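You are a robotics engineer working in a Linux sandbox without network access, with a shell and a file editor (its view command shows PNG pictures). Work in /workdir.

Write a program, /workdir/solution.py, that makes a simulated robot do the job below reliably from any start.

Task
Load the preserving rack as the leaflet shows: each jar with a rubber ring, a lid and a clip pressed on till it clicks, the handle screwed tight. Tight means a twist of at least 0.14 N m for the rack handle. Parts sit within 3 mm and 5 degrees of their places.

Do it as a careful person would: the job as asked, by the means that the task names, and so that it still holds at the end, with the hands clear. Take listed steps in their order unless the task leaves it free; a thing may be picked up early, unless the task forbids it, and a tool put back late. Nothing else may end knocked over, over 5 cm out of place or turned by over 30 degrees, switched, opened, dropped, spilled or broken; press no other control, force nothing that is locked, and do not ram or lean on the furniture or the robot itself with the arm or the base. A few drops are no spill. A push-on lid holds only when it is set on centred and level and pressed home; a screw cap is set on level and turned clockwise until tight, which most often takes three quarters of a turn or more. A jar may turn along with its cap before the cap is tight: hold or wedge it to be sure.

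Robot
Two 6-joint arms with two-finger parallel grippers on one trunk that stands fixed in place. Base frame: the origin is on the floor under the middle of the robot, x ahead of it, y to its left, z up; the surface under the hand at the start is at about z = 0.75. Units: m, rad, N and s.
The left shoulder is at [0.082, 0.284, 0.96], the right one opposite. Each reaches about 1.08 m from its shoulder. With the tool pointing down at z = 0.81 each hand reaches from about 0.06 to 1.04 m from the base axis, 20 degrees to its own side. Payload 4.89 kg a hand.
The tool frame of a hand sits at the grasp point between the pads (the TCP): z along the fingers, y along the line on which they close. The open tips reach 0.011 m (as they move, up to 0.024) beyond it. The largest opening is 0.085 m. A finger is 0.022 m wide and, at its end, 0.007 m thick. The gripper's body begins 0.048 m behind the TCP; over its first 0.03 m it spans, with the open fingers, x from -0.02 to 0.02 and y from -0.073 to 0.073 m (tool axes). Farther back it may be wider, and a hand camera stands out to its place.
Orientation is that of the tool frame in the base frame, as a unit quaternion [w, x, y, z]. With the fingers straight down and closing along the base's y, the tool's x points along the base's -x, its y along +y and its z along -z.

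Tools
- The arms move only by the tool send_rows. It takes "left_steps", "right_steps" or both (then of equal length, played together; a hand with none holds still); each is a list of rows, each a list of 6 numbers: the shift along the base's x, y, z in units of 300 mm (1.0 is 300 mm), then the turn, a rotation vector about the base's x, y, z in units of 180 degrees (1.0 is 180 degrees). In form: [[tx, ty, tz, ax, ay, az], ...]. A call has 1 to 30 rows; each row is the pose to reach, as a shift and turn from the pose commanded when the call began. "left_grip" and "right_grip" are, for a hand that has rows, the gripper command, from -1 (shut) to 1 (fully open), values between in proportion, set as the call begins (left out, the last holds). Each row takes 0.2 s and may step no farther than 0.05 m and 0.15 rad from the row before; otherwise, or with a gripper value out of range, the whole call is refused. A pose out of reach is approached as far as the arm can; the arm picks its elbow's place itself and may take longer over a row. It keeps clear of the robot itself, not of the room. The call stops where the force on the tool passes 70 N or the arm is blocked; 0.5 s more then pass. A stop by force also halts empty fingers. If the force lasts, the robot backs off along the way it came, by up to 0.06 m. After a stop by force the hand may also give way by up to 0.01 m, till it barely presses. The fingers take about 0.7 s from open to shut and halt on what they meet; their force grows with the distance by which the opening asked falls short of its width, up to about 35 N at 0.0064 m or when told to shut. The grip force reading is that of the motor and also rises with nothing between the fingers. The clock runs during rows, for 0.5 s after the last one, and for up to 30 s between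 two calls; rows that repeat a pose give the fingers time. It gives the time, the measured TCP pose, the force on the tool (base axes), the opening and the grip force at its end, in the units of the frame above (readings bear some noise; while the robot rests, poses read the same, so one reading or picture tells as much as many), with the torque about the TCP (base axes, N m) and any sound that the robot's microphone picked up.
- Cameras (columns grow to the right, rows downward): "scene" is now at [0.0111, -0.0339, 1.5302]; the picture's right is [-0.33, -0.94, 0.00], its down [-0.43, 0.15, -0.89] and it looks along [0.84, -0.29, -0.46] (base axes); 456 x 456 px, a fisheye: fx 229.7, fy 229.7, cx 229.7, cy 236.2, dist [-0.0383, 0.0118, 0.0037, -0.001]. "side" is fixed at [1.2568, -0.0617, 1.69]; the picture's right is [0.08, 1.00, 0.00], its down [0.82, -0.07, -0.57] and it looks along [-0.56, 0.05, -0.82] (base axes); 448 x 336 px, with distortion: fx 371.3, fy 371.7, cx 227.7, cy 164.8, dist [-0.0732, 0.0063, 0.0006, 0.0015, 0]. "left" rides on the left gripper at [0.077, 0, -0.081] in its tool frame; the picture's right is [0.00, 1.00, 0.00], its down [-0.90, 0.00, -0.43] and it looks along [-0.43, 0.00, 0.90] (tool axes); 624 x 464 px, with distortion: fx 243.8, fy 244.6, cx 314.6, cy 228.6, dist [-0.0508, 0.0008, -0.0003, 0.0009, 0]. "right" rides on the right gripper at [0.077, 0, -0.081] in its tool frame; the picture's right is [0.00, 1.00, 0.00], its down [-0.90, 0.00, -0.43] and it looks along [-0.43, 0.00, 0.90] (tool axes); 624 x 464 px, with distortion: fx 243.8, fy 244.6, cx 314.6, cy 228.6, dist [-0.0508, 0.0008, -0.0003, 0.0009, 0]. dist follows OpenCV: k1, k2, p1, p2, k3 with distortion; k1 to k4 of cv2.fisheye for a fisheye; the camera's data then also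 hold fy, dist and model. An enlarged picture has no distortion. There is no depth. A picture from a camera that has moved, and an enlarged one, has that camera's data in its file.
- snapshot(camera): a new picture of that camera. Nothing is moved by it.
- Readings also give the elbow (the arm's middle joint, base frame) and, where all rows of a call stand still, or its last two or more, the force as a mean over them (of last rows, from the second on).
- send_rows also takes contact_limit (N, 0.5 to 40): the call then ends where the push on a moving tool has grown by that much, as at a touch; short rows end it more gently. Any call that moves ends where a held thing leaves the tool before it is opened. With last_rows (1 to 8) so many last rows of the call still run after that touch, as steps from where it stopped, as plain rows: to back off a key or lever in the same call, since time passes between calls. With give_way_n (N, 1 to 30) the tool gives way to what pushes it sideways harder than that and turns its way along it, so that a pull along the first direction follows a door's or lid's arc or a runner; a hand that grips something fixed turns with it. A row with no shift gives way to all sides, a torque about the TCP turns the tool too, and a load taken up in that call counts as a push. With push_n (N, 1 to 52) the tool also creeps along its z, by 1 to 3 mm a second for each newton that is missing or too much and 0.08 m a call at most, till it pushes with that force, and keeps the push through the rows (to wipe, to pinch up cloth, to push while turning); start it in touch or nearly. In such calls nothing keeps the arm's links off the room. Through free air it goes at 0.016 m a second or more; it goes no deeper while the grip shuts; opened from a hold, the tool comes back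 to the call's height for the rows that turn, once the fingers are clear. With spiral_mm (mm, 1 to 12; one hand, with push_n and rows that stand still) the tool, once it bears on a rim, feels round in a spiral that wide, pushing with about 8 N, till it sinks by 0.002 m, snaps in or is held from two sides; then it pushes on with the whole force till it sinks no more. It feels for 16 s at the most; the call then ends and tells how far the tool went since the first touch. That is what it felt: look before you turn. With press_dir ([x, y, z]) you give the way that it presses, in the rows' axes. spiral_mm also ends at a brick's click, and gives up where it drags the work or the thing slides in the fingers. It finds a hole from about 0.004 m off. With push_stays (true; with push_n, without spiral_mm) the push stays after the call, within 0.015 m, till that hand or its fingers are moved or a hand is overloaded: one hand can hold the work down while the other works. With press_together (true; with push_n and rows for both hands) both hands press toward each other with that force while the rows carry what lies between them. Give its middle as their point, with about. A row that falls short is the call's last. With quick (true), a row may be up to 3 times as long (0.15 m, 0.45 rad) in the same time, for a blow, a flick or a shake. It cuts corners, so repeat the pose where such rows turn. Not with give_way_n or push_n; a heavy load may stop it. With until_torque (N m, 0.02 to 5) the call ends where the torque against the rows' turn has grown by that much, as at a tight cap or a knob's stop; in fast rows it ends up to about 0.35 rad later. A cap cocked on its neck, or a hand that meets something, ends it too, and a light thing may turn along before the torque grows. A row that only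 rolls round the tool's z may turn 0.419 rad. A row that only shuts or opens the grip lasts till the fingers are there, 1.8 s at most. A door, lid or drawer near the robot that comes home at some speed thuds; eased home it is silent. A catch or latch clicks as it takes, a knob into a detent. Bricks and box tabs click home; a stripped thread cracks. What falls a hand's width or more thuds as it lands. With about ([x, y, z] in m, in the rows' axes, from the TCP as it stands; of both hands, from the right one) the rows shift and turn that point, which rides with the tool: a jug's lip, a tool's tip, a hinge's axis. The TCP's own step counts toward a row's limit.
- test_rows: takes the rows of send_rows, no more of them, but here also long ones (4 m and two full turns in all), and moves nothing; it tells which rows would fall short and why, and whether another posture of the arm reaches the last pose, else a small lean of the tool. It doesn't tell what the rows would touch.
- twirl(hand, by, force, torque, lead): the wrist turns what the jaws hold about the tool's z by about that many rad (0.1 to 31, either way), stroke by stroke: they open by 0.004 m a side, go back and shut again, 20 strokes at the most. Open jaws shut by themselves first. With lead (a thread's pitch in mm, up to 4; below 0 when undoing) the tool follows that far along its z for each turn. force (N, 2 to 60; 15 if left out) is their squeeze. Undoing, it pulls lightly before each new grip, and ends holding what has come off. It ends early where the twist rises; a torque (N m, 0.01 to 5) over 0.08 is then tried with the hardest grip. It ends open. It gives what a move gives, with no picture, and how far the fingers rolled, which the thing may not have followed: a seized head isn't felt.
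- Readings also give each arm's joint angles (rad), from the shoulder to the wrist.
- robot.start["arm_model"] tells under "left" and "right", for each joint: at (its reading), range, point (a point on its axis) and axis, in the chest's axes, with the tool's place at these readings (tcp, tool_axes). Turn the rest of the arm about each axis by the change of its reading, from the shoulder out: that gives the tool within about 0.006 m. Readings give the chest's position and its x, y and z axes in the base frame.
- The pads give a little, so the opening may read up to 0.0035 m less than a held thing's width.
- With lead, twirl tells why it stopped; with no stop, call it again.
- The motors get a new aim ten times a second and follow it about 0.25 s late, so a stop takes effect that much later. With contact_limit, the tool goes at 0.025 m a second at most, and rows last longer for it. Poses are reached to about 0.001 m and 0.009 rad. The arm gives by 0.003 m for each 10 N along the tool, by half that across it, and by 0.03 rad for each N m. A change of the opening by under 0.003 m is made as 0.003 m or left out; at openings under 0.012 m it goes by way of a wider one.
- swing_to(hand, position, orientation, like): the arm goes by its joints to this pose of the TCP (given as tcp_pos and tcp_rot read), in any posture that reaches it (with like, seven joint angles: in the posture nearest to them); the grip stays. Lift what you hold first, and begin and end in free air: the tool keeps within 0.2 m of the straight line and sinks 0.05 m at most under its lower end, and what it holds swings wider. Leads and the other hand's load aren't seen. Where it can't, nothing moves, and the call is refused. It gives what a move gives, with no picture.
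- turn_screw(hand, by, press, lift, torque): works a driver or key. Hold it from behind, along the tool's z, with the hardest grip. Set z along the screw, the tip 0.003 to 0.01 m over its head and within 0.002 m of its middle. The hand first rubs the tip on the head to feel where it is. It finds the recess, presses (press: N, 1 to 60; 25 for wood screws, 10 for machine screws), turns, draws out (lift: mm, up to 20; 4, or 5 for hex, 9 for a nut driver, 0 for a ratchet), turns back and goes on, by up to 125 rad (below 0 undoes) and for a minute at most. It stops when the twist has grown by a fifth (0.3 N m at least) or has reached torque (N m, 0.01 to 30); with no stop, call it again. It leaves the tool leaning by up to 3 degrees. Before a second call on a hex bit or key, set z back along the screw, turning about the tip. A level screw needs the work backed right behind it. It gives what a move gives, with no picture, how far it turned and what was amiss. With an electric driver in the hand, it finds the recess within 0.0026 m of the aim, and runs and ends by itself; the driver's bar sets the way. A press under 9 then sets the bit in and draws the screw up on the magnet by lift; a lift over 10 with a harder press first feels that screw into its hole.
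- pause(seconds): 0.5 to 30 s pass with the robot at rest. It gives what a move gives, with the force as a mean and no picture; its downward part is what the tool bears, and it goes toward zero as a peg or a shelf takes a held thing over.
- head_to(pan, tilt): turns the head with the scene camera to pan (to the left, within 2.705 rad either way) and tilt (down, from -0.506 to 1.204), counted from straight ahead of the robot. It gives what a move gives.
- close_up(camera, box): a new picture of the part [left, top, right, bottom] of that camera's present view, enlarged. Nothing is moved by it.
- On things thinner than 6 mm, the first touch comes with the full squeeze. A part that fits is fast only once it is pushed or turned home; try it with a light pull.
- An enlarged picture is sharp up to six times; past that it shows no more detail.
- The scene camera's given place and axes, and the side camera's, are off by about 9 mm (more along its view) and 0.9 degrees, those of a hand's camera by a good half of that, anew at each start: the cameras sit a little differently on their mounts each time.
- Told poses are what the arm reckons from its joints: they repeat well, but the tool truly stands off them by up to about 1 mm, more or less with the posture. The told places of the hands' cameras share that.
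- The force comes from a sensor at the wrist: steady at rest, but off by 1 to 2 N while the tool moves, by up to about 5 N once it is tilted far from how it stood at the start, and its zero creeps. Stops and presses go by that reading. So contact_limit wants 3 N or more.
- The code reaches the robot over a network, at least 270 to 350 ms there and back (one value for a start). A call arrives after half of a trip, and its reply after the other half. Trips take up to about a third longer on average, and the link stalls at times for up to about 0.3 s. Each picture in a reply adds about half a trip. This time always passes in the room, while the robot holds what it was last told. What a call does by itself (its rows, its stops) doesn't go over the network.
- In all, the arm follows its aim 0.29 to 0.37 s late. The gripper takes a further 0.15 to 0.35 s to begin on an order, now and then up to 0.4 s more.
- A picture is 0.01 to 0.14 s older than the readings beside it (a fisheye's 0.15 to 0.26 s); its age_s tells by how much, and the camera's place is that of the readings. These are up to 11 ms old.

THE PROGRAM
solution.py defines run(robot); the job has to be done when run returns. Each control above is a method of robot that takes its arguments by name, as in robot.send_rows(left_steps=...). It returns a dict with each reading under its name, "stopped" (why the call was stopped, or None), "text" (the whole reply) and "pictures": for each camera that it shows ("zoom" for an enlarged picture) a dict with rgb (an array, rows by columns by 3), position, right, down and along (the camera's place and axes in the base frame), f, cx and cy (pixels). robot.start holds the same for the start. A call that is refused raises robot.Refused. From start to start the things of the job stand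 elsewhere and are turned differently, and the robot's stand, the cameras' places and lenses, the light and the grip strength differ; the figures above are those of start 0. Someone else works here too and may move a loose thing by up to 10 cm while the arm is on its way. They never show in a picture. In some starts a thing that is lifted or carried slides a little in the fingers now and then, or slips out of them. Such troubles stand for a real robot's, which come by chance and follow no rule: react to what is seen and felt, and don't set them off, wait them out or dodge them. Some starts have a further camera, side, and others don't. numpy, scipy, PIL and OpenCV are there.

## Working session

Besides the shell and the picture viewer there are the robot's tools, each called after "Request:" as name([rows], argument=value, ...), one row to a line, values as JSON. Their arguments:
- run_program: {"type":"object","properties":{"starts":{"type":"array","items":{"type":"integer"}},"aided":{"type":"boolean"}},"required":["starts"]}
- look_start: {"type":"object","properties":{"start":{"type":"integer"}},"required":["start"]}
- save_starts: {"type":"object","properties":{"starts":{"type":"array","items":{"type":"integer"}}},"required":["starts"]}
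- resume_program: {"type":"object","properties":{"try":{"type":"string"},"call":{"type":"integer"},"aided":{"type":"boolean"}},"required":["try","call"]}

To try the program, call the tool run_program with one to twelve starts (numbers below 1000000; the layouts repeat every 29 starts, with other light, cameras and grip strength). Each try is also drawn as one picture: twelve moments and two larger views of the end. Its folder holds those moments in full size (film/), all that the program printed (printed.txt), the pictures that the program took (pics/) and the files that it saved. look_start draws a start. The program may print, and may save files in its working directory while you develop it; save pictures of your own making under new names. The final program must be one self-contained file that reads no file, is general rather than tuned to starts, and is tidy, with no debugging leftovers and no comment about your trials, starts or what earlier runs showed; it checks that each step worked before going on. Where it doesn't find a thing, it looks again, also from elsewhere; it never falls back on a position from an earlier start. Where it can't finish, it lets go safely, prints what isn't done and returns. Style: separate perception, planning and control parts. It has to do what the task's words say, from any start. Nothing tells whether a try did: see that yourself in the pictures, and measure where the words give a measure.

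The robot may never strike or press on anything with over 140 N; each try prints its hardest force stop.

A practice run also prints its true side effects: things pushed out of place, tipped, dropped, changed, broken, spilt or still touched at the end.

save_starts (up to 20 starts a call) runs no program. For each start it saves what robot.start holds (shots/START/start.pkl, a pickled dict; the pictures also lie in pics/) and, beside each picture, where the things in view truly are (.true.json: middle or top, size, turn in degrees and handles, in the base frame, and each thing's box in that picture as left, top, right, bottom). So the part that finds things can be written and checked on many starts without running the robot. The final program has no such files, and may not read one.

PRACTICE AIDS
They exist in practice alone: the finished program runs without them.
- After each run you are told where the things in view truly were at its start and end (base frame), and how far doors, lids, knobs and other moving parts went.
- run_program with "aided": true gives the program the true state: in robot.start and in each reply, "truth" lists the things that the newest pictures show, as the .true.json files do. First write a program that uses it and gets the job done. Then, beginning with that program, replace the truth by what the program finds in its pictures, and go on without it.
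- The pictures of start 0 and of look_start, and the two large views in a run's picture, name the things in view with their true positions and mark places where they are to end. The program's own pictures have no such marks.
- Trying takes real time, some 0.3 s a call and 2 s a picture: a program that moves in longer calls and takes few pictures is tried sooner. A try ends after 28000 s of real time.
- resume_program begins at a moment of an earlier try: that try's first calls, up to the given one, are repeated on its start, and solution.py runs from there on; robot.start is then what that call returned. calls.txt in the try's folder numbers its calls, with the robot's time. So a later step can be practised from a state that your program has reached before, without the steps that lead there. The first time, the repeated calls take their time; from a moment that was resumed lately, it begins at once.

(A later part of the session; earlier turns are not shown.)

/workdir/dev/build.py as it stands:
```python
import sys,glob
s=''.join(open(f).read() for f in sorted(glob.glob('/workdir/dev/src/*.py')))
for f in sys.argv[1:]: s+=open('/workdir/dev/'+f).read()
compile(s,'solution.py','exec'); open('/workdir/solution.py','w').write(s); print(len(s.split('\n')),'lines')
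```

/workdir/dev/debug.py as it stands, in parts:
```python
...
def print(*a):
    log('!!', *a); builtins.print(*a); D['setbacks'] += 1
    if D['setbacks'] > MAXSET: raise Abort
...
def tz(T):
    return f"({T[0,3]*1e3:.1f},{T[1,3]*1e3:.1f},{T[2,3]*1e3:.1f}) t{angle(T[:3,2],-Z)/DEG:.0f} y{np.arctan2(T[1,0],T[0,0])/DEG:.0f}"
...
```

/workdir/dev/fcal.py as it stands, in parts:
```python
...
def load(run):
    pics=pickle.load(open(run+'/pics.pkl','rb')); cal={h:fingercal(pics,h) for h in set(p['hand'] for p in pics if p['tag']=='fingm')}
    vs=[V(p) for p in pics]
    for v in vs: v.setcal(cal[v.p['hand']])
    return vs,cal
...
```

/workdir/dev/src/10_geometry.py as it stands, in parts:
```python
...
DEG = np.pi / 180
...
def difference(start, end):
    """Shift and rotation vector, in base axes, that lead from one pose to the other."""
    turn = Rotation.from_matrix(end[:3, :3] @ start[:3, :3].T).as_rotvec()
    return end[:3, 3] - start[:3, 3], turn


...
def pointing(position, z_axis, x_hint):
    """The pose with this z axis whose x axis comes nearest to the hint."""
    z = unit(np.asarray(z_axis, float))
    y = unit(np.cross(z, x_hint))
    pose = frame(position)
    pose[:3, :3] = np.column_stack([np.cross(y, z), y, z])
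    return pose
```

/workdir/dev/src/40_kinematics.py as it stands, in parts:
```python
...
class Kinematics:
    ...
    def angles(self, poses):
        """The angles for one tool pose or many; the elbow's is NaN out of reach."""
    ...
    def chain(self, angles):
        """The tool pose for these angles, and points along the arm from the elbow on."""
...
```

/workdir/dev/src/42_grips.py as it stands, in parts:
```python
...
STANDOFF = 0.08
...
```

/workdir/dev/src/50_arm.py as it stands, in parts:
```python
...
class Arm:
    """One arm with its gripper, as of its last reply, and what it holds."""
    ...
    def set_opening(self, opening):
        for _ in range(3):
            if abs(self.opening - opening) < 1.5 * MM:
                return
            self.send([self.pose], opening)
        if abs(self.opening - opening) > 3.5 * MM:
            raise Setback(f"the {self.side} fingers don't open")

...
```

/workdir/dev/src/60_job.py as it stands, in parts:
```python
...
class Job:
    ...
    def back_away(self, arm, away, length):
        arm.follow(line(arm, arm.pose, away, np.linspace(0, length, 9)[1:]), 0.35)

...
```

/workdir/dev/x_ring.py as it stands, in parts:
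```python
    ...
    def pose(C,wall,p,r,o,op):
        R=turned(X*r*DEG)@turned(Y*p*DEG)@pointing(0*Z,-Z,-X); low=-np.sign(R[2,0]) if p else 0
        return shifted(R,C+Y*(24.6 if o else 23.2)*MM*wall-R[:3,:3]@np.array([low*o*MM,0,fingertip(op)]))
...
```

```bash
cd /workdir/dev; cat src/32_locate.py src/34_scene.py | cut -c1-140
```

```text
BOARD_THICKNESS = 12 * MM
RACK_THICKNESS = 5 * MM
RACK_TOP = TABLE_TOP + BOARD_THICKNESS + RACK_THICKNESS
RACK_RADIUS = 0.1
RAIL_HEIGHT = 7 * MM
PERCHES = np.array([5, 30, 55, 80, 95]) * MM            # heights of what juts from the board
WORKSPACE = np.array([(0.36, -0.72), (1.12, 0.52)])
STANDS = {RING: boxes(((-42, 42), (-14, 14), (0, 7))),
          HANDLE: boxes(((-20, 20), (-20, 20), (0, 20)))}
# The scores from which a match is worth a closer look, and from which it is believed.
LEAST_GLIMPSE = {JAR: 0.38, LID: 0.45, RING: 0.45, CLIP: 0.3, HANDLE: 0.4}
LEAST_SCORE = {JAR: 0.36, LID: 0.52, RING: 0.45, CLIP: 0.37, HANDLE: 0.35, RACK: 0.5}
LEVEL_WAYS = freedom([X * 2 * MM, Y * 2 * MM], [Z * 5 * DEG])


class Bench:
    """The table, the board with the rack's plate on it, and the leaflet behind the board."""

    def __init__(self, rack):
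        self.rack = rack
        self.origin = shifted(rack.pose, -RACK_THICKNESS * Z)       # of the board
        self.board_top = self.origin[2, 3]
        self.table_top = self.board_top - BOARD_THICKNESS
        self.table = box((-1, 3), (-2, 2), (self.table_top - 0.1, self.table_top))
        self.stands = Solids()      # of the rings and the handle
        self.leaflet = self.origin @ frame((BOARD_SIDES[0, 1] + 0.02, 0, -BOARD_THICKNESS))
        self.backdrop = (box((0, 0.1), (-0.22, 0.24), (0, 0.31)).at(turned(Y * 25 * DEG))
                         + box((0.13, 0.23), (-1, 1), (0, 0.4))).at(self.leaflet)

    @property
    def board(self):
        plate = cylinder(RACK_RADIUS, -0.1, 0).at(self.rack.pose)
        return box(*BOARD_SIDES, (-0.1, 0)).at(self.origin) + plate

    @property
    def ground(self):
        return self.table + self.board

    def add_stand(self, thing):
        place = [*thing.position[:2], self.board_top]
        self.stands += STANDS[thing.kind].at(shifted(self.origin, place - self.origin[:3, 3]))

    def inside_board(self, points):
        """How far inside the board's outline each point lies; negative outside."""
        flat = ((points - self.origin[:3, 3]) @ self.origin[:3, :3])[..., :2]
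        return np.minimum(flat - BOARD_SIDES[:, 0], BOARD_SIDES[:, 1] - flat).min(-1)

    def outside_rack(self, points):
        """How far outside the rack's outline each point lies; negative inside."""
        return norm((points - self.rack.position)[..., :2]) - RACK_RADIUS

    def before_leaflet(self, points):
        x, y, _ = carry(inverse(self.leaflet), points).T
        return x < np.where(np.abs(y) > 0.24, 0.1, 0.005)

    def level(self, points):
        """The height of the table or the board at each point."""
        return np.where(self.inside_board(points) > 0, self.board_top, self.table_top)

    def white(self, view):
        """The board's colour in this view, from its palest places; None if little of it shows."""
        points = carry(self.origin, grid(*[np.arange(*side, 0.01) for side in BOARD_SIDES], [0]))
        points = points[view.shows(points) & ~view.cover.hide(points, view.eye)]
        if len(points) < 100:
            return None
        colours = sample(view.log, view.project(points)[None])[0]
        return np.median(colours[colours[:, 2] >= np.percentile(colours[:, 2], 70)], axis=0)


def tipped(tilt, count):
    """Postures of a round thing with this tilt in degrees, toward all sides."""
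    return [turned(way[:3] * tilt * DEG) for way in circle(1, 0, count)]


@functools.cache
def level_postures(kind):
    """The ways in which a thing stands or lies on a level surface."""
    if kind is CLIP:
        headings = [turned(Z * turn * DEG) for turn in range(0, 360, 10)]
        return headings[:18] + [heading @ turned(X * 90 * DEG) for heading in headings]
    return [np.eye(4)] + {JAR: tipped(90, 36), HANDLE: tipped(87.4, 72)}.get(kind, [])


@functools.cache
def leaning_postures(kind):
    """The ways in which a thing leans on a low edge."""
    if kind is CLIP:
        return [lying @ turned(way * 24 * DEG)
                for lying in level_postures(CLIP)[18:] for way in (X, -X, Z, -Z)]
    if kind is HANDLE:
        return tipped(80, 72) + tipped(95, 72)
    return tipped(15, 8) + tipped(75, 24) + tipped(105, 24) if kind is JAR else tipped(20, 8)


def set_down(kind, postures, view, spot, height):
    """These postures on the line of sight to the spot, with their lowest points at that height."""
    poses = np.array(postures)
    rises = -carry(poses, kind.points)[..., 2].min(-1, keepdims=True)
    return shifted(poses, view.on_level(view.project(spot), height + rises))


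@functools.cache
def any_postures(kind):
    """The ways in which a thing may be caught among others."""
    postures = level_postures(kind) + leaning_postures(kind)
    if kind in (RING, LID):
        return postures + tipped(36, 12) + tipped(54, 16) + tipped(72, 20) + tipped(90, 20)
    if kind is CLIP:
        return postures + [upright @ turned(way * 35 * DEG)
                           for upright in postures[:18:2] for way in (X, -X, Y, -Y)]
    return postures + tipped(30, 16) + tipped(45, 24) + tipped(60, 32)


def perched(kind, view, spot, bench, heights=PERCHES):
    """Poses on the line of sight to the spot in which a thing may rest on or against the rack."""
    poses = np.concatenate([set_down(kind, any_postures(kind), view, spot, bench.board_top + height)
                            for height in heights])
    return poses[bench.outside_rack(poses[:, :3, 3]) < 0.6 * kind.radius]


def free_ways(kind, pose, view, across, deep, turn):
    """All the ways a thing can move, but for a round thing's spin."""
    sight = pointing(0 * Z, pose[:3, 3] - view.eye, view.pose[:3, 0])[:3, :3].T
    axes = pose[:3, :3].T[:2 if kind.round else 3]
    return freedom(sight * [[across], [across], [deep]], axes * turn)


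def refine(kind, pose, view, ways):
    """The thing fitted to the picture, moving only in these ways."""
    pose = search(kind, pose, view, ways, 0.7 * MM, rounds=5, count=40 * len(ways))
    pose = fit(kind, pose, [view], ways)
    return Thing(kind, pose, rate(kind, pose, view))


def would_topple(ground, points):
    """Whether a thing with these surface points bears on the ground on one side only."""
    gaps = ground.distance(points)
    feet = (points - points.mean(0))[gaps < gaps.min() + 2.5 * MM, :2]
    return (feet @ unit(feet.mean(0))).min() > 5 * MM


def refine_freely(kind, pose, view, ground=None):
    """The thing fitted to the picture in any posture; resting on the ground, if given."""
    for grain, size in ((1.0 * MM, 1), (0.5 * MM, 0.5)):
        ways = free_ways(kind, pose, view, 1.5 * MM, 6 * MM, 8 * DEG) * size
        pose = search(kind, pose, view, ways, grain, ground)
    deep = 4 * MM if ground is None else 0.3 * MM
    pose = fit(kind, pose, [view], free_ways(kind, pose, view, 2 * MM, deep, 4 * DEG))
    points, penalty = carry(pose, kind.points), 0.08
    if ground is not None and not would_topple(ground, points):
        penalty = min(0.02 + unrest(ground, points), 0.3)
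    return Thing(kind, pose, rate(kind, pose, view) - penalty)


def best_of(things):
    return max((thing for thing in things if thing), key=lambda thing: thing.score, default=None)


def glimpse(kind, view, spot, bench, on_rack):
    """A quick score for there being a thing of this kind near the spot."""
    postures = level_postures(kind) + leaning_postures(kind)[::3]
    guesses = set_down(kind, postures, view, spot, bench.level(spot))
    if on_rack:
        guesses = np.r_[guesses, perched(kind, view, spot, bench, PERCHES[::3])]
    return max((rate(kind, guess.pose, view, 1 * MM)
                for guess in scan(kind, guesses, view, 0.028)[:5]), default=0)


def match_level(kind, view, spot, radius, bench):
    """Matches near the spot for a thing that rests on the table, the board or the rails."""
    inside, span = bench.inside_board(spot), radius + kind.radius
    heights = [bench.board_top] * int(inside > -span) + [bench.table_top] * int(inside < span)
    if kind is RING and inside > 0:
        heights.append(bench.board_top + RAIL_HEIGHT)
    guesses = []
    for height in heights:
        poses = set_down(kind, level_postures(kind), view, spot, height)
        guesses += [guess for guess in scan(kind, poses, view, radius)[:4] if guess.score > 0.15 and (
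            bench.inside_board(guess.position) > -9 * MM if height > bench.table_top
            else bench.inside_board(carry(guess.pose, kind.points)).max() < 6 * MM)]
    matches = [refine(kind, guess.pose, view, LEVEL_WAYS[:2 if kind.round and guess.tilt < DEG else 3])
               for guess in sorted(guesses, key=lambda thing: -thing.score)[:3]]
    if kind is JAR and matches and best_of(matches).tilt > 45 * DEG:
        both_ways = [nudged(best_of(matches).pose, 0 * Z, Z * turn) for turn in (0, np.pi)]
        matches += [refine(kind, guess.pose, view, LEVEL_WAYS)
                    for guess in scan(kind, both_ways, view, 0.015)]
    return matches


def match_leaning(kind, view, spot, radius, bench, clutter):
    """Matches near the spot for a thing that leans on the board's edge or on other things."""
    poses = perched(kind, view, spot, bench)
    if abs(bench.inside_board(spot)) < radius + kind.radius:
        poses = np.r_[poses, set_down(kind, leaning_postures(kind), view, spot, bench.table_top)]
    if not len(poses) and clutter.distance(spot, 1) < kind.radius:
        poses = set_down(kind, any_postures(kind), view, spot, bench.level(spot))
    if not len(poses):
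        return []
    guesses = [guess for guess in scan(kind, poses, view, radius)[:12] if guess.score > 0.15]
    for guess in guesses:
        guess.score -= min(unrest(bench.board + clutter, carry(guess.pose, kind.points)), 0.3) / 2
    return [refine_freely(kind, guess.pose, view, bench.ground + clutter)
            for guess in sorted(guesses, key=lambda thing: -thing.score)[:4]]


def locate(kind, view, spot, radius, bench, clutter):
    """The best match near this spot for a thing at rest, or None."""
    view = view.behind(clutter)
    return best_of(match_level(kind, view, spot, radius, bench)
                   + match_leaning(kind, view, spot, radius, bench, clutter))


def hint(kind, view, white):
    """A rough map of where in the picture things of this kind may be."""
    red, green, blue = np.moveaxis(view.log - np.float32(white), -1, 0)
    if kind is CLIP:
        corners = cv2.cornerMinEigenVal(green, int(0.008 / view.pixel_size(view.target)) + 2)
        return np.minimum(np.sqrt(np.maximum(corners, 0)) * 25, 1)
    if kind is JAR:
        likely = (green < -0.45) & (blue - green > -0.15) & (blue - red < 0.12) & (green > -2.4)
    elif kind is LID:
        likely = (green - red > 0.07) & (green - blue > 0)
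    elif kind is RACK:
        likely = blue - red > 0.4
    else:
        likely = (red - green > (0.6 if kind is RING else 0.42)) & (blue - green < -0.15)
    return likely.astype(np.float32)


def has_colour(thing, view, white):
    """Whether the picture has the thing's colour within its outline.

    Steel has none, and a very good match is believed in spite of glare. But a ring's rims
    are much like a jar's mouth, which must therefore not be red."""
    def share(kind, points):
        return sample(hint(kind, view, white), view.project(carry(thing.pose, points))[None]).mean()

    kind = thing.kind
    if kind is JAR and share(RING, rims((19.6, 41))[:, :3]) > 0.4:
        return False
    if kind is CLIP or thing.score > LEAST_SCORE[kind] + 0.22:
        return True
    return share(kind, kind.points * {RING: 0.92, LID: 0.5, JAR: 0.4, HANDLE: 0.1}[kind]) > 0.3


def candidates(kind, view, white, bench=None):
    """Spots in the open where a thing of this kind may be, the likeliest first."""
    pixels = grid(np.arange(0, view.size[1], 4), np.arange(0, view.size[0], 4))[:, ::-1] + 1.5
    height = TABLE_TOP + {JAR: 0.055, HANDLE: 0.08}.get(kind, 0.017)
    spots = view.on_level(pixels, height)
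    allowed = np.all((spots[:, :2] > WORKSPACE[0]) & (spots[:, :2] < WORKSPACE[1]), axis=1)
    allowed &= ~view.cover.grown(3 * MM).hide(view.on_level(pixels, height - 0.017), view.eye)
    if bench is not None:
        allowed &= bench.before_leaflet(spots)
    shape = -(-view.size[::-1] // 4)
    likely = cv2.resize(hint(kind, view, white), tuple(shape[::-1]), interpolation=cv2.INTER_AREA)
    blur = (0.04 if kind is RACK else 0.013) / (4 * view.pixel_size(view.target))
    likely = cv2.GaussianBlur(likely * allowed.reshape(shape), (0, 0), blur).ravel()
    found = []
    while likely.max() > 0.08 and len(found) < 24:
        found.append(spots[likely.argmax()])
        likely[norm(spots - found[-1]) < (0.12 if kind is RACK else 0.036)] = 0
    return found


def find_rack(view, about, load=Solids()):
    """The rack, turned within 45 degrees of this pose, or None. `load` is what it carries."""
    look = RACK.looks[0]
    loaded = replace(RACK, looks=(replace(look, opaque=look.opaque + load.at(inverse(about))),))
    results = []
    for spot in candidates(RACK, view, np.zeros(3))[:3]:
        for radius in (0.06, 0.02):
            guesses = [nudged(about, (spot - about[:3, 3]) * (1, 1, 0), Z * turn * DEG)
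                       for turn in range(-42, 45, 6)]
            best = scan(loaded, guesses, view, radius, 2 * MM)[:1]
            spot = best[0].position if best else spot
        results += [refine(loaded, guess.pose, view, LEVEL_WAYS) for guess in best]
    return best_of(replace(rack, kind=RACK) for rack in results if rack.score > LEAST_SCORE[RACK])


# How high above the rack's plate the middle of each part is in its place.
SEAT_HEIGHT = {JAR: 42 * MM, RING: 76.5 * MM, LID: 84.5 * MM, CLIP: 86.5 * MM, HANDLE: 126.5 * MM}


@dataclass(eq=False)
class Place:
    """Where one part belongs, as the leaflet shows."""
    name: str
    kind: Kind
    offset: np.ndarray              # from the middle of the rack, in its axes
    below: list                     # the places under it, from the bottom up
    thing: Thing = None
    checked_from: tuple = None      # the arm that last saw the part in this place, and its pose
    steps: int = 0
    setbacks: int = 0
    squeezes: int = 0

    @property
    def ready(self):
        return self.thing is None and all(under.thing for under in self.below)

    @property
    def stack(self):
        return [under.thing for under in self.below]


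class Scene:
    """What is known of the bench and the things on it."""

    def __init__(self):
        self.rack, self.bench, self.things = None, None, []
        self.phantoms = []          # things that weren't there, or of no use, when it came to it
        self.places = []
        for kind, (number, well) in itertools.product((JAR, RING, LID, CLIP), enumerate(WELLS)):
            self.places.append(Place(f"{kind.name} {number + 1}", kind, well,
                                     self.places[number::len(WELLS)]))
        self.places.append(Place("handle", HANDLE, 0 * Z, []))

    def loose(self, kind):
        placed = [place.thing for place in self.places]
        return [thing for thing in self.things if thing.kind is kind and thing not in placed]

    def uncovered(self):
        """The filled places that have nothing on them yet."""
        filled = [place for place in self.places if place.thing]
        return [place for place in filled if not any(place in upper.below for upper in filled)]

    def misses(self, kind):
        """Whether fewer things of this kind are known than there are places for them."""
        return (sum(thing.kind is kind for thing in self.things)
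                < sum(place.kind is kind for place in self.places))

    def is_new(self, thing, former=None):
        """Whether a sighting is neither of a known thing nor one that has misled twice."""
        def count(others):
            return sum(other.kind is thing.kind and norm(other.position - thing.position) < 0.012
                       for other in others if other is not former)
        return count(self.things) == 0 and count(self.phantoms) < 2

    def add(self, thing):
        """Takes note of a thing, and of the stand that it is on before the work has begun."""
        self.things.append(thing)
        if thing.kind in STANDS and not any(place.thing for place in self.places):
            self.bench.add_stand(thing)

    def slide(self, change, with_board):
        """Takes note that the rack, or the whole board, was moved with all that is on it."""
        bench = self.bench
        for thing in [*self.things, self.rack]:
            if (bench.outside_rack(thing.position) < 0
                    or with_board and bench.inside_board(thing.position) > 0):
                thing.pose = change @ thing.pose
        for place in self.places:
            if place.checked_from:
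                place.checked_from = place.checked_from[0], change @ place.checked_from[1]
        if with_board:
            bench.origin, bench.stands = change @ bench.origin, bench.stands.at(change)

    def solids(self, without=()):
        return union(thing.solids for thing in [self.rack, *self.things] if thing not in without)

    def clutter(self, point, without=()):
        """Whatever stands on the bench near this point."""
        return (self.solids(without) + self.bench.stands).near(point, 0.12)

    def landmark(self, place):
        """The thing on which a part is centred when it goes to this place."""
        return place.stack[2 if place.kind is CLIP else 0] if place.below else self.rack

    def seat(self, place):
        """The pose of the part in this place. The clips' bridges run along the rack's y."""
        pose = self.rack.pose @ frame(place.offset + SEAT_HEIGHT[place.kind] * Z, Z * 90 * DEG)
        if place.below:
            pose[:2, 3] = self.landmark(place).position[:2]
        return pose

    def off_seat(self, thing, place):
        return thing.position - self.seat(place)[:3, 3]

    def sits_well(self, thing, place):
        """Whether a round part is in its place."""
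        shift = self.off_seat(thing, place)
        if thing.kind is HANDLE:
            shift[:2] /= 3          # it is judged at its top, far from where the thread holds it
        return norm(shift) < 3 * MM and thing.tilt < 5 * DEG

    def lying_at(self, place):
        """The loose part that has come to lie at this place, all but right, or None."""
        for thing in self.loose(place.kind):
            shift = self.off_seat(thing, place)
            if place.kind is JAR and self.sits_well(thing, place):
                return thing
            if place.kind in (RING, LID) and thing.tilt < 30 * DEG:
                if norm(shift[:2]) < 14 * MM and abs(shift[2]) < 20 * MM:
                    return thing
        return None


class Camera:
    """The camera of one hand, and what can be found out with it."""

    FINGER_BOXES = (140, 200, 490, 460), (150, 240, 290, 344), (340, 240, 480, 344)
    OVERVIEW_BOX = (110, 0, 510, 300)
    MOST_LETDOWNS = 4               # fruitless close looks for one kind from one lookout

    def __init__(self, robot, arm):
        self.robot, self.arm = robot, arm
        lens = robot.start["pictures"][arm.side]
        self.focal, self.bend = lens["f"], lens["dist"][0]
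        self.centre = np.array([lens["cx"], lens["cy"]])
        self.size = np.array(lens["rgb"].shape[1::-1])
        self.mount, self.white = CAMERA_MOUNT, np.log(np.full(3, 210))

    def enlarge(self, limits):
        reply = self.robot.close_up(camera=self.arm.side, box=[int(limit) for limit in limits])
        return reply["pictures"]["zoom"]

    def view(self, limits):
        return View(self.enlarge(limits), self.mount, gripper_solids(self.arm.opening + 1 * MM))

    def look(self, point, radius):
        """An enlarged view of what lies within this radius of the point."""
        local = carry(inverse(self.arm.pose @ self.mount), point[None])[0]
        flat = local[:2] / local[2]
        middle = self.centre + self.focal * flat * (1 + self.bend * flat @ flat)
        half = self.focal * radius * norm(local) / local[2] ** 2 / self.size[1]
        half = np.clip(half, 1 / 12, 0.5) * self.size
        middle = np.clip(middle, half, self.size - half)
        return self.view([*(middle - half), *(middle + half)])

    def calibrate(self):
        """Learns the camera's true mount from the open fingers; tells whether that worked."""
        mount, score = calibrate([View(self.enlarge(limits)) for limits in self.FINGER_BOXES])
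        if score > 0.68:
            self.mount = mount
        return score > 0.68

    def survey(self, scene, kinds, zone, thorough):
        """Adds to the scene the missing things of these kinds that lie between two limits of y.

        A thorough survey follows fainter signs, and also looks on the rack."""
        overview, close_ups = self.view(self.OVERVIEW_BOX), []
        scene.rack = scene.rack or find_rack(overview, frame(RACK_TOP * Z))
        if scene.rack is None:
            return
        bench = scene.bench = scene.bench or Bench(scene.rack)
        white = bench.white(overview)
        self.white = self.white if white is None else white
        if thorough:
            self.look_at_seats(scene, kinds, overview)
        for kind in filter(scene.misses, kinds):
            letdowns = 0
            for spot in self.leads(scene, kind, overview, zone, thorough):
                same = union(thing.solids for thing in scene.things if thing.kind is kind)
                if same.grown(8 * MM).hide(spot[None], overview.eye):
                    continue
                around = spot + circle(kind.radius + 0.01, 0, 8)[:, :3]
                view = next((view for view in close_ups if view.shows(around).all()), None)
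                if view is None:
                    view = self.look(spot, max(kind.radius, 0.07))
                    close_ups.append(view)
                thing = locate(kind, view, spot, 0.028, bench, scene.clutter(spot))
                if self.is_real(thing, view, scene):
                    scene.add(thing)
                else:
                    letdowns += 1
                if letdowns == self.MOST_LETDOWNS or not scene.misses(kind):
                    break

    def leads(self, scene, kind, overview, zone, thorough):
        """The spots that are worth a closer look, the most promising first."""
        bench, known = scene.bench, overview.behind(scene.solids())
        if thorough:
            alike = (RING, HANDLE) if kind in (RING, HANDLE) else (kind,)
            hidden = union(thing.solids for thing in scene.things if thing.kind in alike)
        else:
            hidden = scene.solids() + (bench.stands if kind is CLIP else Solids())
        spots = [spot for spot in candidates(kind, overview.behind(hidden), self.white, bench)
                 if zone[0] < spot[1] < zone[1]]
        scores = np.array([glimpse(kind, known, spot, bench, thorough) for spot in spots])
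        least = LEAST_GLIMPSE[kind] * ((0 if kind in (RING, LID) else 0.65) if thorough else 1)
        return [spots[index] for index in np.argsort(-scores) if scores[index] > least]

    def look_at_seats(self, scene, kinds, overview):
        """Adds the missing parts that have come to lie at an empty place."""
        for place in scene.places:
            kind = place.kind
            if not (place.ready and kind in kinds and scene.misses(kind)) or kind is CLIP:
                continue
            if rate(kind, scene.seat(place), overview, 1.5 * MM) > 0.5 * LEAST_GLIMPSE[kind]:
                thing = self.find_seated(place, scene)
                if thing and scene.is_new(thing):
                    scene.add(thing)

    def watch_rack(self, scene):
        """Finds the rack anew, in case that it has been moved, alone or with the board."""
        load = union(place.thing.solids for place in scene.places if place.thing)
        view = self.view(self.OVERVIEW_BOX)
        if self.arm.thing:
            view = view.behind(self.arm.thing.solids)
        found = find_rack(view, scene.rack.pose, load)
        if found and norm(carry(found.pose, WELLS) - carry(scene.rack.pose, WELLS)).max() > 4 * MM:
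            change, board = found.pose @ inverse(scene.rack.pose), scene.bench.origin
            moved, stayed = (refine(BOARD, pose, view, LEVEL_WAYS * (1, 1, 1, 0, 0, 0.1))
                             for pose in (change @ board, board))
            scene.slide(change, moved.score > stayed.score)

    def is_real(self, thing, view, scene, former=None):
        """Whether a match is good, has the right colour and isn't in the room of another thing."""
        if thing is None or thing.score < LEAST_SCORE[thing.kind]:
            return False
        points = carry(thing.pose, thing.kind.points * 0.9)
        taken = scene.solids([scene.rack, former]).distance(points) < -3 * MM
        return (taken.mean() < 0.1 and scene.is_new(thing, former)
                and has_colour(thing, view, self.white))

    def find_again(self, thing, scene):
        """Measures a loose thing from close by; tells whether it is still about there."""
        kind, clutter = thing.kind, scene.clutter(thing.position, [thing])
        view = self.look(carry(thing.pose, kind.points).mean(0), min(kind.radius, 0.06) + 0.025)
        found = locate(kind, view, thing.position, 0.02, scene.bench, clutter)
        if found is None or found.score < LEAST_SCORE[kind] + 0.25:
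            found = best_of([found] + [refine_freely(kind, guess.pose, view.behind(clutter))
                                       for guess in (thing, found) if guess])
        if not self.is_real(found, view, scene, thing):
            return False
        thing.pose, thing.score = found.pose, found.score
        return True

    def find_held(self, thing):
        """Measures how a thing sits in the fingers; tells whether it was seen there."""
        kind, (x, y, z) = thing.kind, self.arm.pose[:3, :3].T
        view = self.look(carry(thing.pose, kind.points).mean(0), min(kind.radius + 0.012, 0.06))
        slide = freedom([x * 1.5 * MM, y * 0.7 * MM, z * 1.5 * MM],
                        [y * 3 * DEG, x * 1.5 * DEG, z * 1.5 * DEG])
        found = refine(kind, thing.pose, view, slide)
        if found.score < LEAST_SCORE[kind] + 0.15:
            bite = fingertip(self.arm.opening) - self.arm.held_points()[:, 2].min()
            guesses = [nudged(thing.pose, z * depth, y * turn * DEG)
                       for depth in np.arange(0, bite, 6 * MM) for turn in range(-40, 41, 8)]
            for guess in scan(kind, guesses, view, 0.012)[:4]:
                other = refine(kind, guess.pose, view, slide)
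                other.score -= 0.04 + 0.2 * norm(difference(thing.pose, other.pose)[1])
                found = best_of([found, other])
        if found.score < 0.8 * LEAST_SCORE[kind]:
            return False
        thing.pose = found.pose
        return True

    def find_landmark(self, place, scene):
        """Measures anew the thing on which a part is to be centred."""
        mark = scene.landmark(place)
        if mark is scene.rack:
            view = self.look(carry(mark.pose, place.offset[None] / 2)[0], 0.085)
        else:
            view = self.look(scene.seat(place)[:3, 3], 0.045)
        view = view.behind(scene.solids([mark, scene.rack, *place.stack]))
        ways = freedom([X * 1.5 * MM, Y * 1.5 * MM], [] if mark.kind.round else [Z * 0.5 * DEG])
        found = best_of(refine(mark.kind, guess.pose, view, ways)
                        for guess in [mark, *scan(mark.kind, [mark.pose], view, 6 * MM)])
        if found.score < LEAST_SCORE[mark.kind] * (0.5 if mark is scene.rack else 1):
            return False
        mark.pose = found.pose
        return True

    def find_seated(self, place, scene):
        """The round part as it lies at this place, or None."""
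        kind, seat = place.kind, scene.seat(place)
        view = self.look(seat[:3, 3], min(kind.radius, 0.06) + 0.015)
        found = refine(kind, seat, view, LEVEL_WAYS[:2] * 0.75)
        for rise in (0, 7):
            found = best_of([found, refine_freely(kind, shifted(seat, Z * rise * MM), view)])
        if found.score < LEAST_SCORE[kind] or not has_colour(found, view, self.white):
            return None
        return found
```

```bash
cd /workdir/runs/029_start79; grep -n "MOVE clip" log.txt | tail -5; n=$(grep -n "MOVE clip 4" log.txt | head -1 | cut -d: -f1); sed -n "$n,\$p" log.txt | cut -c1-230 | head -60
```

```text
173: 982.4 MOVE clip 2 #347 wall1602 right grip 3 (541.4,-83.9,804.4) t8 y-105 to place c0.3
183:1050.5 MOVE clip 3 #370 wall1706 left grip 25 (910.7,194.2,782.6) t0 y-173 to aside(540.0,-80.0,757.0) t90 c16.7
190:1107.7 MOVE clip 3 #386 wall1768 left grip 12 (509.8,-88.5,778.0) t30 y-165 to aside(540.0,-80.0,757.0) t90 c10.6
197:1150.5 MOVE clip 3 #402 wall1813 right grip 1 (542.9,-81.0,803.1) t0 y-120 to place c0.0
208:1225.0 MOVE clip 4 #428 wall1919 right grip 22 (656.8,61.3,773.5) t30 y-14 to aside(580.0,20.0,757.0) t90 c11.7
1225.0 MOVE clip 4 #428 wall1919 right grip 22 (656.8,61.3,773.5) t30 y-14 to aside(580.0,20.0,757.0) t90 c11.7
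1233.4   feel (656.8,61.3,773.5) t30 y-14 short 0.1 0.5N off [0.2 0.1]
1237.5   hold True 63.2
1246.6   held p100 True s0.66 d[-0.2  0.3  0.1] r0.8 err[ 0.5 -1.2  1. ] tt0
1251.8     # 438 send_rows   [565.6  28.3 776.6] F [-4.3, -2.5, 3.5] w 0.0632 stopped in row 10 (right hand): the force on the tool changed by as much as was asked; the commanded pose now 
1251.8   feel (565.9,28.3,775.2) t60 y-29 short 1.4 1.7N off [-0.3  0. ]
1256.6 !! clip 4: the right arm was stopped on its way
1263.9 !! clip 4: the right arm was stopped on its way
1270.4 !! clip 4: the right arm was stopped on its way
1277.2 !! clip 4: the right arm was stopped on its way
1283.8 !! clip 4: the right arm was stopped on its way
1290.4 !! clip 4: the right arm was stopped on its way
1297.1 !! clip 4: the right arm was stopped on its way
1303.7 !! clip 4: the right arm was stopped on its way
1310.3 !! clip 4: the right arm was stopped on its way
1316.6 !! handle: the right arm was stopped on its way
1322.9 !! handle: the right arm was stopped on its way
1329.4 !! handle: the right arm was stopped on its way
1336.0 !! handle: the right arm was stopped on its way
1342.4 !! handle: the right arm was stopped on its way
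1348.8 !! handle: the right arm was stopped on its way
1348.8 ABORT
```

```bash
cd /workdir/runs/029_start79; ls; sed -n '436,452p' calls.txt | cut -c1-400; cd /workdir/dev; cat mkresume.py; cat x_stop.py; cat pics.py
```

```text
calls.txt
film
film.png
log.txt
pics.pkl
printed.txt
solution.py
436 1246.9 s close_up
437 1248.8 s send_rows
438 1251.8 s send_rows
439 1253.3 s send_rows
440 1254.8 s send_rows
441 1256.6 s send_rows
442 1258.7 s send_rows
443 1260.5 s send_rows
444 1262.0 s send_rows
445 1263.9 s send_rows
446 1265.3 s send_rows
447 1267.1 s send_rows
448 1268.5 s send_rows
449 1270.4 s send_rows
450 1271.9 s send_rows
451 1273.7 s send_rows
452 1275.3 s send_rows
"mkresume.py RUN PIC: x_resume.py restores the state as it was before that picture"
exec(open('/workdir/dev/rp.py').read())
import base64
P=[p for p in load(sys.argv[1]) if p['i']<=int(sys.argv[2])]; p=P[-1]; L=lambda a:np.asarray(a).tolist()
S=dict(mount={q['hand']:L(q['mount']) for q in P},white={q['hand']:L(q['white']) for q in P},hand=p['hand'],things=[(t[0],L(t[1]),float(t[2])) for t in p['things']],rack=L(p['rack'][1]),
       stands=[L(a) for a in p['stands'][:2]],placed=p['placed'],origin=L(p['origin']) if p.get('origin') is not None else None)
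open('/workdir/dev/x_resume.py','w').write(f'''
S={S!r}
def DEV(job):
    K={{k.name:k for k in PARTS}}; sc=job.scene; sc.rack=Thing(RACK,np.array(S['rack']),1); sc.bench=Bench(sc.rack)
    if S['origin']: sc.bench.origin=np.array(S['origin'])
    sc.things=[Thing(K[n],np.array(T),s) for n,T,s in S['things']]; sc.bench.stands=Solids(*S['stands'],np.full(len(S['stands'][0]),np.nan))
    for pl,i in zip(sc.places,S['placed']): pl.thing=None if i is None else sc.things[i]
    for h,a in job.arms.items(): a.camera.mount=np.array(S['mount'][h]); a.camera.white=np.array(S['white'][h])
    job.busy=job.arms[S['hand']]; Job.calibrate=lambda *a:None
    if 'PRE' in globals(): PRE(job)
    job.do(); job.finish()
''')

_adv=Job.advance
def adv(s,p):
    if p.kind is globals().get('STOP',LID): raise Abort
    _adv(s,p)
Job.advance=adv
import sys; sys.path.insert(0,'/workdir/dev'); exec(open('/workdir/dev/rp.py').read())
P={p['i']:p for p in load(sys.argv[1])}; ims=[]
for i in map(int,sys.argv[2:]):
    p=P[i]; im=cv2.imdecode(p['jpg'],1); im=cv2.resize(im,(624,464)); cv2.putText(im,f"{i} {p['tag']}",(4,20),0,.7,(0,0,255),2); ims.append(im)
if len(ims)%2: ims.append(ims[0]*0)
cv2.imwrite('/workdir/dev/a.png',cv2.cvtColor(np.vstack([np.hstack(ims[k:k+2]) for k in range(0,len(ims),2)]),cv2.COLOR_RGB2BGR))
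```

```bash
cd /workdir/dev; cat > x_probe.py <<'EOF'

def DEV(job):
    arm = job.arms['right']; r = job.arms['right'].robot
    builtins.print('start', tz(arm.pose), arm.reply['right_joint angles'], np.round(arm.angles,3).tolist(), arm.reply['right_elbow'])
    _s = Arm.send
    def send(self, poses, *a, **k):
        x = _s(self, poses, *a, **k)
        builtins.print('to', tz(poses[-1]), 'at', tz(self.pose), self.reply['right_joint angles'], np.round(self.kinematics.angles(poses[-1]),3).tolist())
        builtins.print([l[:300] for l in self.reply['text'].split('\n') if not l.startswith(('left', 'right', 'chest', 'head'))])
        return x
    Arm.send = send
    arm.set_opening(0.071)
    try: job.back_away(arm, -arm.pose[:3, 2], STANDOFF)
    except Setback as e: builtins.print(e)
EOF
python3 build.py debug.py x_probe.py
```

```text
2309 lines
```

Request:
resume_program(try="029_start79", call=438, aided=true)

```text
start 79: the program ran to its end; ended at 1259 s after 6 calls; force stops 0; side effects: none; picture: runs/030_start79/film.png
truly, at the start (base frame, m): plum jar middle [0.705, 0.205, 0.804], turned -148.0 degrees; rubber ring middle [0.725, -0.25, 0.77], turned -90.0 degrees; glass lid middle [0.715, -0.147, 0.768], turned 114.0 degrees; plum jar middle [0.805, 0.085, 0.804], turned -90.0 degrees; rubber ring middle [0.805, -0.25, 0.77], turned -90.0 degrees; glass lid middle [0.931, -0.408, 0.768], turned 176.0 degrees; plum jar middle [0.879, 0.077, 0.804], turned 110.0 degrees; rubber ring middle [0.885, -0.25, 0.77], turned -90.0 degrees; glass lid middle [0.843, -0.339, 0.768], turned -41.0 degrees; plum jar middle [0.965, 0.085, 0.804], turned -90.0 degrees; rubber ring middle [0.965, -0.25, 0.77], turned -90.0 degrees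; glass lid middle [1.015, -0.391, 0.767], turned -78.0 degrees; spring clip middle [0.652, 0.063, 0.757], turned 76.0 degrees; spring clip middle [0.846, 0.2, 0.769], turned 174.0 degrees; spring clip middle [0.913, 0.251, 0.769], turned -20.0 degrees; spring clip middle [0.914, 0.193, 0.769], turned 97.0 degrees
truly, at the end (base frame, m): plum jar middle [0.928, -0.034, 0.809], turned -117.0 degrees; rubber ring middle [0.928, -0.035, 0.843], turned -148.0 degrees; glass lid middle [0.928, -0.035, 0.851], turned 114.0 degrees; plum jar middle [0.927, -0.125, 0.809], turned -90.0 degrees; rubber ring middle [0.835, -0.034, 0.843], turned -87.0 degrees; glass lid middle [0.927, -0.125, 0.851], turned 174.0 degrees; plum jar middle [0.836, -0.034, 0.809], turned 107.0 degrees; rubber ring middle [0.927, -0.125, 0.843], turned -151.0 degrees; glass lid middle [0.836, -0.034, 0.851], turned -38.0 degrees; plum jar middle [0.835, -0.127, 0.809], turned -120.0 degrees; rubber ring middle [0.835, -0.127, 0.843], turned -88.0 degrees; glass lid middle [0.835, -0.128, 0.851], turned -16.0 degrees; spring clip middle [0.579, 0.021, 0.77], turned 60.0 degrees; spring clip middle [0.928, -0.034, 0.853], turned 90.0 degrees; spring clip middle [0.927, -0.125, 0.853], turned -89.0 degrees; spring clip middle [0.836, -0.034, 0.853], turned -89.0 degrees
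start (565.6,28.3,776.6) t60 y-29 [0.831, 0.951, 0.0, 1.688, 2.979, 2.587, -1.977] [0.833, 0.951, 1.686, -0.336, -1.017, -1.973] [0.2878, -0.16, 1.2067]
to (565.6,28.3,776.6) t60 y-29 at (565.6,28.3,776.7) t60 y-29 [0.831, 0.948, 0.0, 1.688, 2.972, 2.581, -1.976] [0.833, 0.951, 1.686, -0.336, -1.017, -1.973]
['time: 1255.8']
to (506.0,63.7,816.7) t60 y-29 at (551.4,37.2,785.9) t60 y-29 [0.857, 0.92, 0.0, 1.696, 2.915, 2.59, -1.93] [0.941, 0.833, 1.71, -0.161, -1.039, -1.772]
['time: 1257.3']
to (565.6,28.3,776.7) t60 y-29 at (565.8,28.2,776.5) t60 y-29 [0.831, 0.948, 0.0, 1.688, 2.974, 2.581, -1.977] [0.832, 0.948, 1.687, -0.335, -1.012, -1.975]
['time: 1259.2']
the right arm was stopped on its way
missing ['jar 1', 'jar 2', 'jar 3', 'jar 4', 'ring 1', 'ring 2', 'ring 3', 'ring 4', 'lid 1', 'lid 2', 'lid 3', 'lid 4', 'clip 1', 'clip 2', 'clip 3', 'clip 4', 'handle'] cpu 1 wall 1509 pics 0 calls 3
```

```bash
cd /workdir; python3 -c "
import pickle,glob
s=pickle.load(open(sorted(glob.glob('shots/*/start.pkl'))[0],'rb'))
for h in ('left','right'):
    m=s['arm_model'][h]
    for k,v in m.items(): print(h,k,v)
"; grep -l "stopped on its way" runs/*/log.txt; grep -c "stopped on its way" runs/02[3-9]*/log.txt | grep -v ":0"
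```

```text
left at [-0.15882, 0.10158, 0.0, 1.65963, 1.75982, 1.57062, -0.1576]
left range [[-2.96706, 2.96706], [-1.65806, 1.95477], [0.0, 0.0], [0.03491, 2.86234], [-1.15192, 4.76475], [-2.96706, 2.96706], [-3.05433, 3.05433]]
left point [[0.06, 0.42, 0.0], [0.0818, 0.2837, 0.0], [0.0818, 0.2837, 0.0], [0.1037, 0.4199, 0.4228], [0.4838, 0.4808, 0.3486], [0.5038, 0.3554, 0.3486], [0.6024, 0.3712, 0.2484]]
left axis [[0.0, 0.0, -1.0], [-0.1582, 0.9874, 0.0], [0.0, 0.0, 0.0], [-0.1582, 0.9874, 0.0], [0.1582, -0.9874, 0.0], [0.9874, 0.1582, -0.0015], [0.0014, 0.0003, 1.0]]
left slides [False, False, False, False, False, False, False]
left tcp [0.6022, 0.3711, 0.1064]
left tool_axes [[-1.0, -0.0012, 0.0014], [-0.0012, 1.0, -0.0003], [-0.0014, -0.0003, -1.0]]
right at [0.3351, 0.19513, 0.0, 1.58895, 1.78495, 1.57027, 0.3358]
right range [[-2.96706, 2.96706], [-1.65806, 1.95477], [0.0, 0.0], [0.03491, 2.86234], [-1.15192, 4.76475], [-2.96706, 2.96706], [-3.05433, 3.05433]]
right point [[0.06, -0.42, 0.0], [0.0146, -0.2897, 0.0], [0.0146, -0.2897, 0.0], [0.1355, -0.3863, 0.4169], [0.4973, -0.2603, 0.3339], [0.4556, -0.1404, 0.3339], [0.55, -0.1074, 0.234]]
right axis [[0.0, 0.0, 1.0], [-0.3289, 0.9444, 0.0], [0.0, 0.0, 0.0], [-0.3289, 0.9444, 0.0], [0.3289, -0.9444, 0.0], [-0.9444, -0.3289, -0.0008], [0.0005, 0.0008, -1.0]]
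right slides [False, False, False, False, False, False, False]
right tcp [0.5501, -0.1073, 0.092]
right tool_axes [[-1.0, 0.0007, -0.0005], [0.0007, 1.0, 0.0008], [0.0005, 0.0008, -1.0]]
runs/013_start3/log.txt
runs/024_start31/log.txt
runs/026_start42/log.txt
runs/028_start66/log.txt
runs/028_start79/log.txt
runs/028_start84/log.txt
runs/029_start79/log.txt
runs/024_start31/log.txt:1
runs/026_start42/log.txt:2
runs/028_start66/log.txt:15
runs/028_start79/log.txt:15
runs/028_start84/log.txt:1
runs/029_start79/log.txt:15
```

```bash
cd /workdir/runs; for r in 028_start66 028_start79 028_start84 026_start42 024_start31; do echo == $r; n=$(grep -n "stopped on its way" $r/log.txt | head -1 | cut -d: -f1); sed -n "$((n-5)),$((n+2))p" $r/log.txt | cut -c1-200; done
```

```text
== 028_start66
 900.2   feel (876.6,-83.4,893.4) t5 y180 short 2.3 1.3N off [0.4 0.2]
 902.6     # 341 send_rows 15  [876.9 -82.6 894.4] F [-2.4, -0.4, 15.2] w 0.022
 905.0     # 342 send_rows 24  [876.9 -83.  892.7] F [-5.2, -1.3, 23.0] w 0.022 heard: snap
 925.8     # 351 send_rows  WARY [935.2  25.3 847.2] F [2.5, 1.2, 0.0] w 0.07 stopped in row 3 (right hand): the force on the tool changed by as much as was asked; the commanded pose now l
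 929.9     # 353 send_rows  WARY [935.2  26.1 846.6] F [2.2, 1.1, 0.4] w 0.07 stopped in row 2 (right hand): the force on the tool changed by as much as was asked; the commanded pose now l
 931.7 !! clip 2: the right arm was stopped on its way
 941.4   watch p105 d[0. 0. 0.] r0.0
 953.3     # 361 send_rows  WARY [935.   26.  846.6] F [1.9, 1.3, 0.6] w 0.07 stopped in row 3 (right hand): the force on the tool changed by as much as was asked; the commanded pose now l
== 028_start79
1014.4   feel (923.7,-126.8,887.2) t7 y-179 short 1.8 0.7N off [-0.3  0.6]
1016.8     # 355 send_rows 15  [ 923.6 -126.4  888.4] F [-2.2, -0.4, 14.6] w 0.022
1019.3     # 356 send_rows 24  [ 923.7 -126.3  887.4] F [-6.0, -0.6, 24.5] w 0.022 heard: snap
1042.6     # 365 send_rows  WARY [706.7  36.4 848.7] F [2.7, 3.7, -0.5] w 0.0712 stopped in row 3 (right hand): the force on the tool changed by as much as was asked; the commanded pose now l
1046.6     # 367 send_rows  WARY [706.8  37.2 848.5] F [3.1, 3.8, -0.4] w 0.0712 stopped in row 1 (right hand): the force on the tool changed by as much as was asked; the commanded pose now l
1048.4 !! clip 3: the right arm was stopped on its way
1059.6   watch p92 d[ 1.7 -3.4  0. ] r0.3
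1074.1     # 375 send_rows  WARY [706.7  36.5 848.5] F [2.5, 3.9, 0.0] w 0.0712 stopped in row 3 (right hand): the force on the tool changed by as much as was asked; the commanded pose now l
== 028_start84
  90.6 MOVE jar 1 #32 wall347 left grip 3 (754.5,134.1,829.7) t8 y-120 to place c0.1
  98.0   feel (754.5,134.1,829.7) t8 y-120 short -0.2 0.6N off [ 0.4 -0.2]
 101.6   hold True 53.1
 118.6     # 40 send_rows  WARY [912.3 116.3 857. ] F [0.8, 0.6, -1.5] w 0.0531 stopped in row 8 (left hand): the force on the tool changed by as much as was asked; the commanded pose now li
 122.4     # 42 send_rows  WARY [912.2 109.7 860. ] F [-0.4, 0.1, -1.8] w 0.0531 stopped in row 2 (left hand): the force on the tool changed by as much as was asked; the commanded pose now li
 124.1 !! jar 1: the left arm was stopped on its way
 131.0   watch p26 d[-2.7 -2.1  0. ] r0.7
 150.6   held p27 True s0.59 d[-0.1 -0.2  0.8] r0.6 err[-1.   0.6  0.9] tt1
== 026_start42
    ~~~^^^^^
  File "solution.py", line 2285, in DEV
    arm.follow([shifted(T,.16*Z),shifted(G,.17*Z),shifted(G,.002*Z)],.7); arm.set_opening(.015); arm.follow([shifted(G,.03*Z)],.6)
    ~~~~~~~~~~^^^^^^^^^^^^^^^^^^^^^^^^^^^^^^^^^^^^^^^^^^^^^^^^^^^^^^^^^^
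  File "solution.py", line 1724, in follow
    raise Setback(f"the {self.side} arm was stopped on its way")
<run_path>.Setback: the right arm was stopped on its way

== 024_start31
 246.0     # 159 send_rows 4  [ 670.8 -297.4  780.6] F [-0.6, -1.2, 2.8] w 0.0621
 252.2 TRIAL (0, 0, 0, 0, 0) UP 27.9 24.0 [-3.4 -9.5 15. ] z 0.779 tt 0 0
 265.2     # 171 send_rows 4  [ 671.3 -299.7  781.1] F [-0.5, -0.3, 3.3] w 0.0627
 272.7 TRIAL (0, 5, 0, 0, 0) UP 28.5 24.0 [-0.5 13.2 15.3] z 0.776 tt 0 0
 274.0     # 176 send_rows   [ 670.8 -299.4  797.6] F [0.3, 0.1, -0.2] w 0.0 stopped in row 1 (right hand): the held thing left the tool; the commanded pose is now the measured one
 275.7 TRIAL (0, 5, 0, 0, 0) the right arm was stopped on its way
 283.1     # 182 send_rows 4  [ 664.  -282.   781.4] F [-0.4, -0.5, 3.1] w 0.0621
 289.6     # 185 send_rows   [ 662.4 -284.   787.3] F [0.7, 0.9, -5.1] w 0.0309 stopped in row 6 (right hand): the held thing left the tool; the commanded pose is now the measured one
```

```bash
cd /workdir/dev; cat > x_probe.py <<'EOF'

def DEV(job):
    rng = np.random.default_rng(0); out = []
    for n in range(900):
        side = ('right', 'left')[n % 3 == 0]
        arm = job.arms[side]; a0 = arm.angles; K = arm.kinematics
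        while True:
            p = rng.uniform((0.45, -0.55, 0.77), (1.0, 0.45, 0.95))
            t, h = rng.uniform(25, 64) * DEG, rng.uniform(0, 2 * np.pi)
            z = np.array([np.sin(t) * np.cos(h), np.sin(t) * np.sin(h), -np.cos(t)])
            T = pointing(p, z, rng.normal(size=3)); a = K.angles(T)
            if a[2] > 0.2 and abs(a[5]) < 2.9: break
        A = np.linspace(a0, a, 21)[1:]
        P = K.chain(A)[0]
        rows = [np.r_[s / 0.3, u / np.pi].tolist() for s, u in (difference(arm.pose, q) for q in P)]
        try: txt = arm.robot.r.test_rows(**{side + '_steps': rows})['text']
        except Exception as e: txt = 'EXC ' + str(e)
        out.append((side, A, T, txt))
        if n < 4: builtins.print(txt[:400])
    pickle.dump(out, open('tests.pkl', 'wb'))
EOF
python3 build.py debug.py x_probe.py
```

```text
2315 lines
```

Request:
run_program(starts=[0], aided=true)

```text
start 0: the program ran to its end; ended at 344 s after 900 calls; force stops 0; side effects: none; picture: runs/031_start0/film.png
truly, at the start (base frame, m): plum jar middle [0.642, 0.131, 0.804], turned 134.0 degrees; rubber ring middle [0.675, -0.2, 0.77], turned -90.0 degrees; glass lid middle [0.567, -0.169, 0.756], turned -153.0 degrees; plum jar middle [0.755, 0.135, 0.804], turned -90.0 degrees; rubber ring middle [0.755, -0.2, 0.77], turned -90.0 degrees; glass lid middle [0.806, -0.328, 0.768], turned -172.0 degrees; plum jar middle [0.835, 0.135, 0.804], turned -90.0 degrees; rubber ring middle [0.835, -0.2, 0.77], turned -90.0 degrees; glass lid middle [0.938, -0.381, 0.765], turned 76.0 degrees; plum jar middle [0.934, 0.138, 0.804], turned -76.0 degrees; rubber ring middle [0.915, -0.2, 0.77], turned -90.0 degrees; glass lid middle [0.915, -0.285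, 0.768], turned -90.0 degrees; spring clip middle [0.631, 0.24, 0.769], turned 107.0 degrees; spring clip middle [0.768, 0.312, 0.768], turned -70.0 degrees; spring clip middle [0.744, 0.202, 0.769], turned 175.0 degrees; spring clip middle [0.93, 0.261, 0.769], turned -22.0 degrees
truly, at the end (base frame, m): plum jar middle [0.642, 0.131, 0.804], turned 134.0 degrees; rubber ring middle [0.675, -0.2, 0.77], turned -90.0 degrees; glass lid middle [0.567, -0.169, 0.756], turned -153.0 degrees; plum jar middle [0.755, 0.135, 0.804], turned -90.0 degrees; rubber ring middle [0.755, -0.2, 0.77], turned -90.0 degrees; glass lid middle [0.806, -0.328, 0.768], turned -172.0 degrees; plum jar middle [0.835, 0.135, 0.804], turned -90.0 degrees; rubber ring middle [0.835, -0.2, 0.77], turned -90.0 degrees; glass lid middle [0.938, -0.381, 0.765], turned 76.0 degrees; plum jar middle [0.934, 0.138, 0.804], turned -76.0 degrees; rubber ring middle [0.915, -0.2, 0.77], turned -90.0 degrees; glass lid middle [0.915, -0.285, 0.768], turned -90.0 degrees; spring clip middle [0.631, 0.24, 0.769], turned 107.0 degrees; spring clip middle [0.768, 0.312, 0.768], turned -70.0 degrees; spring clip middle [0.744, 0.202, 0.769], turned 175.0 degrees; spring clip middle [0.93, 0.261, 0.769], turned -22.0 degrees
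every row is in reach
every row is in reach
every row is in reach
every row is in reach
missing ['jar 1', 'jar 2', 'jar 3', 'jar 4', 'ring 1', 'ring 2', 'ring 3', 'ring 4', 'lid 1', 'lid 2', 'lid 3', 'lid 4', 'clip 1', 'clip 2', 'clip 3', 'clip 4', 'handle'] cpu 5 wall 295 pics 0 calls 0
```

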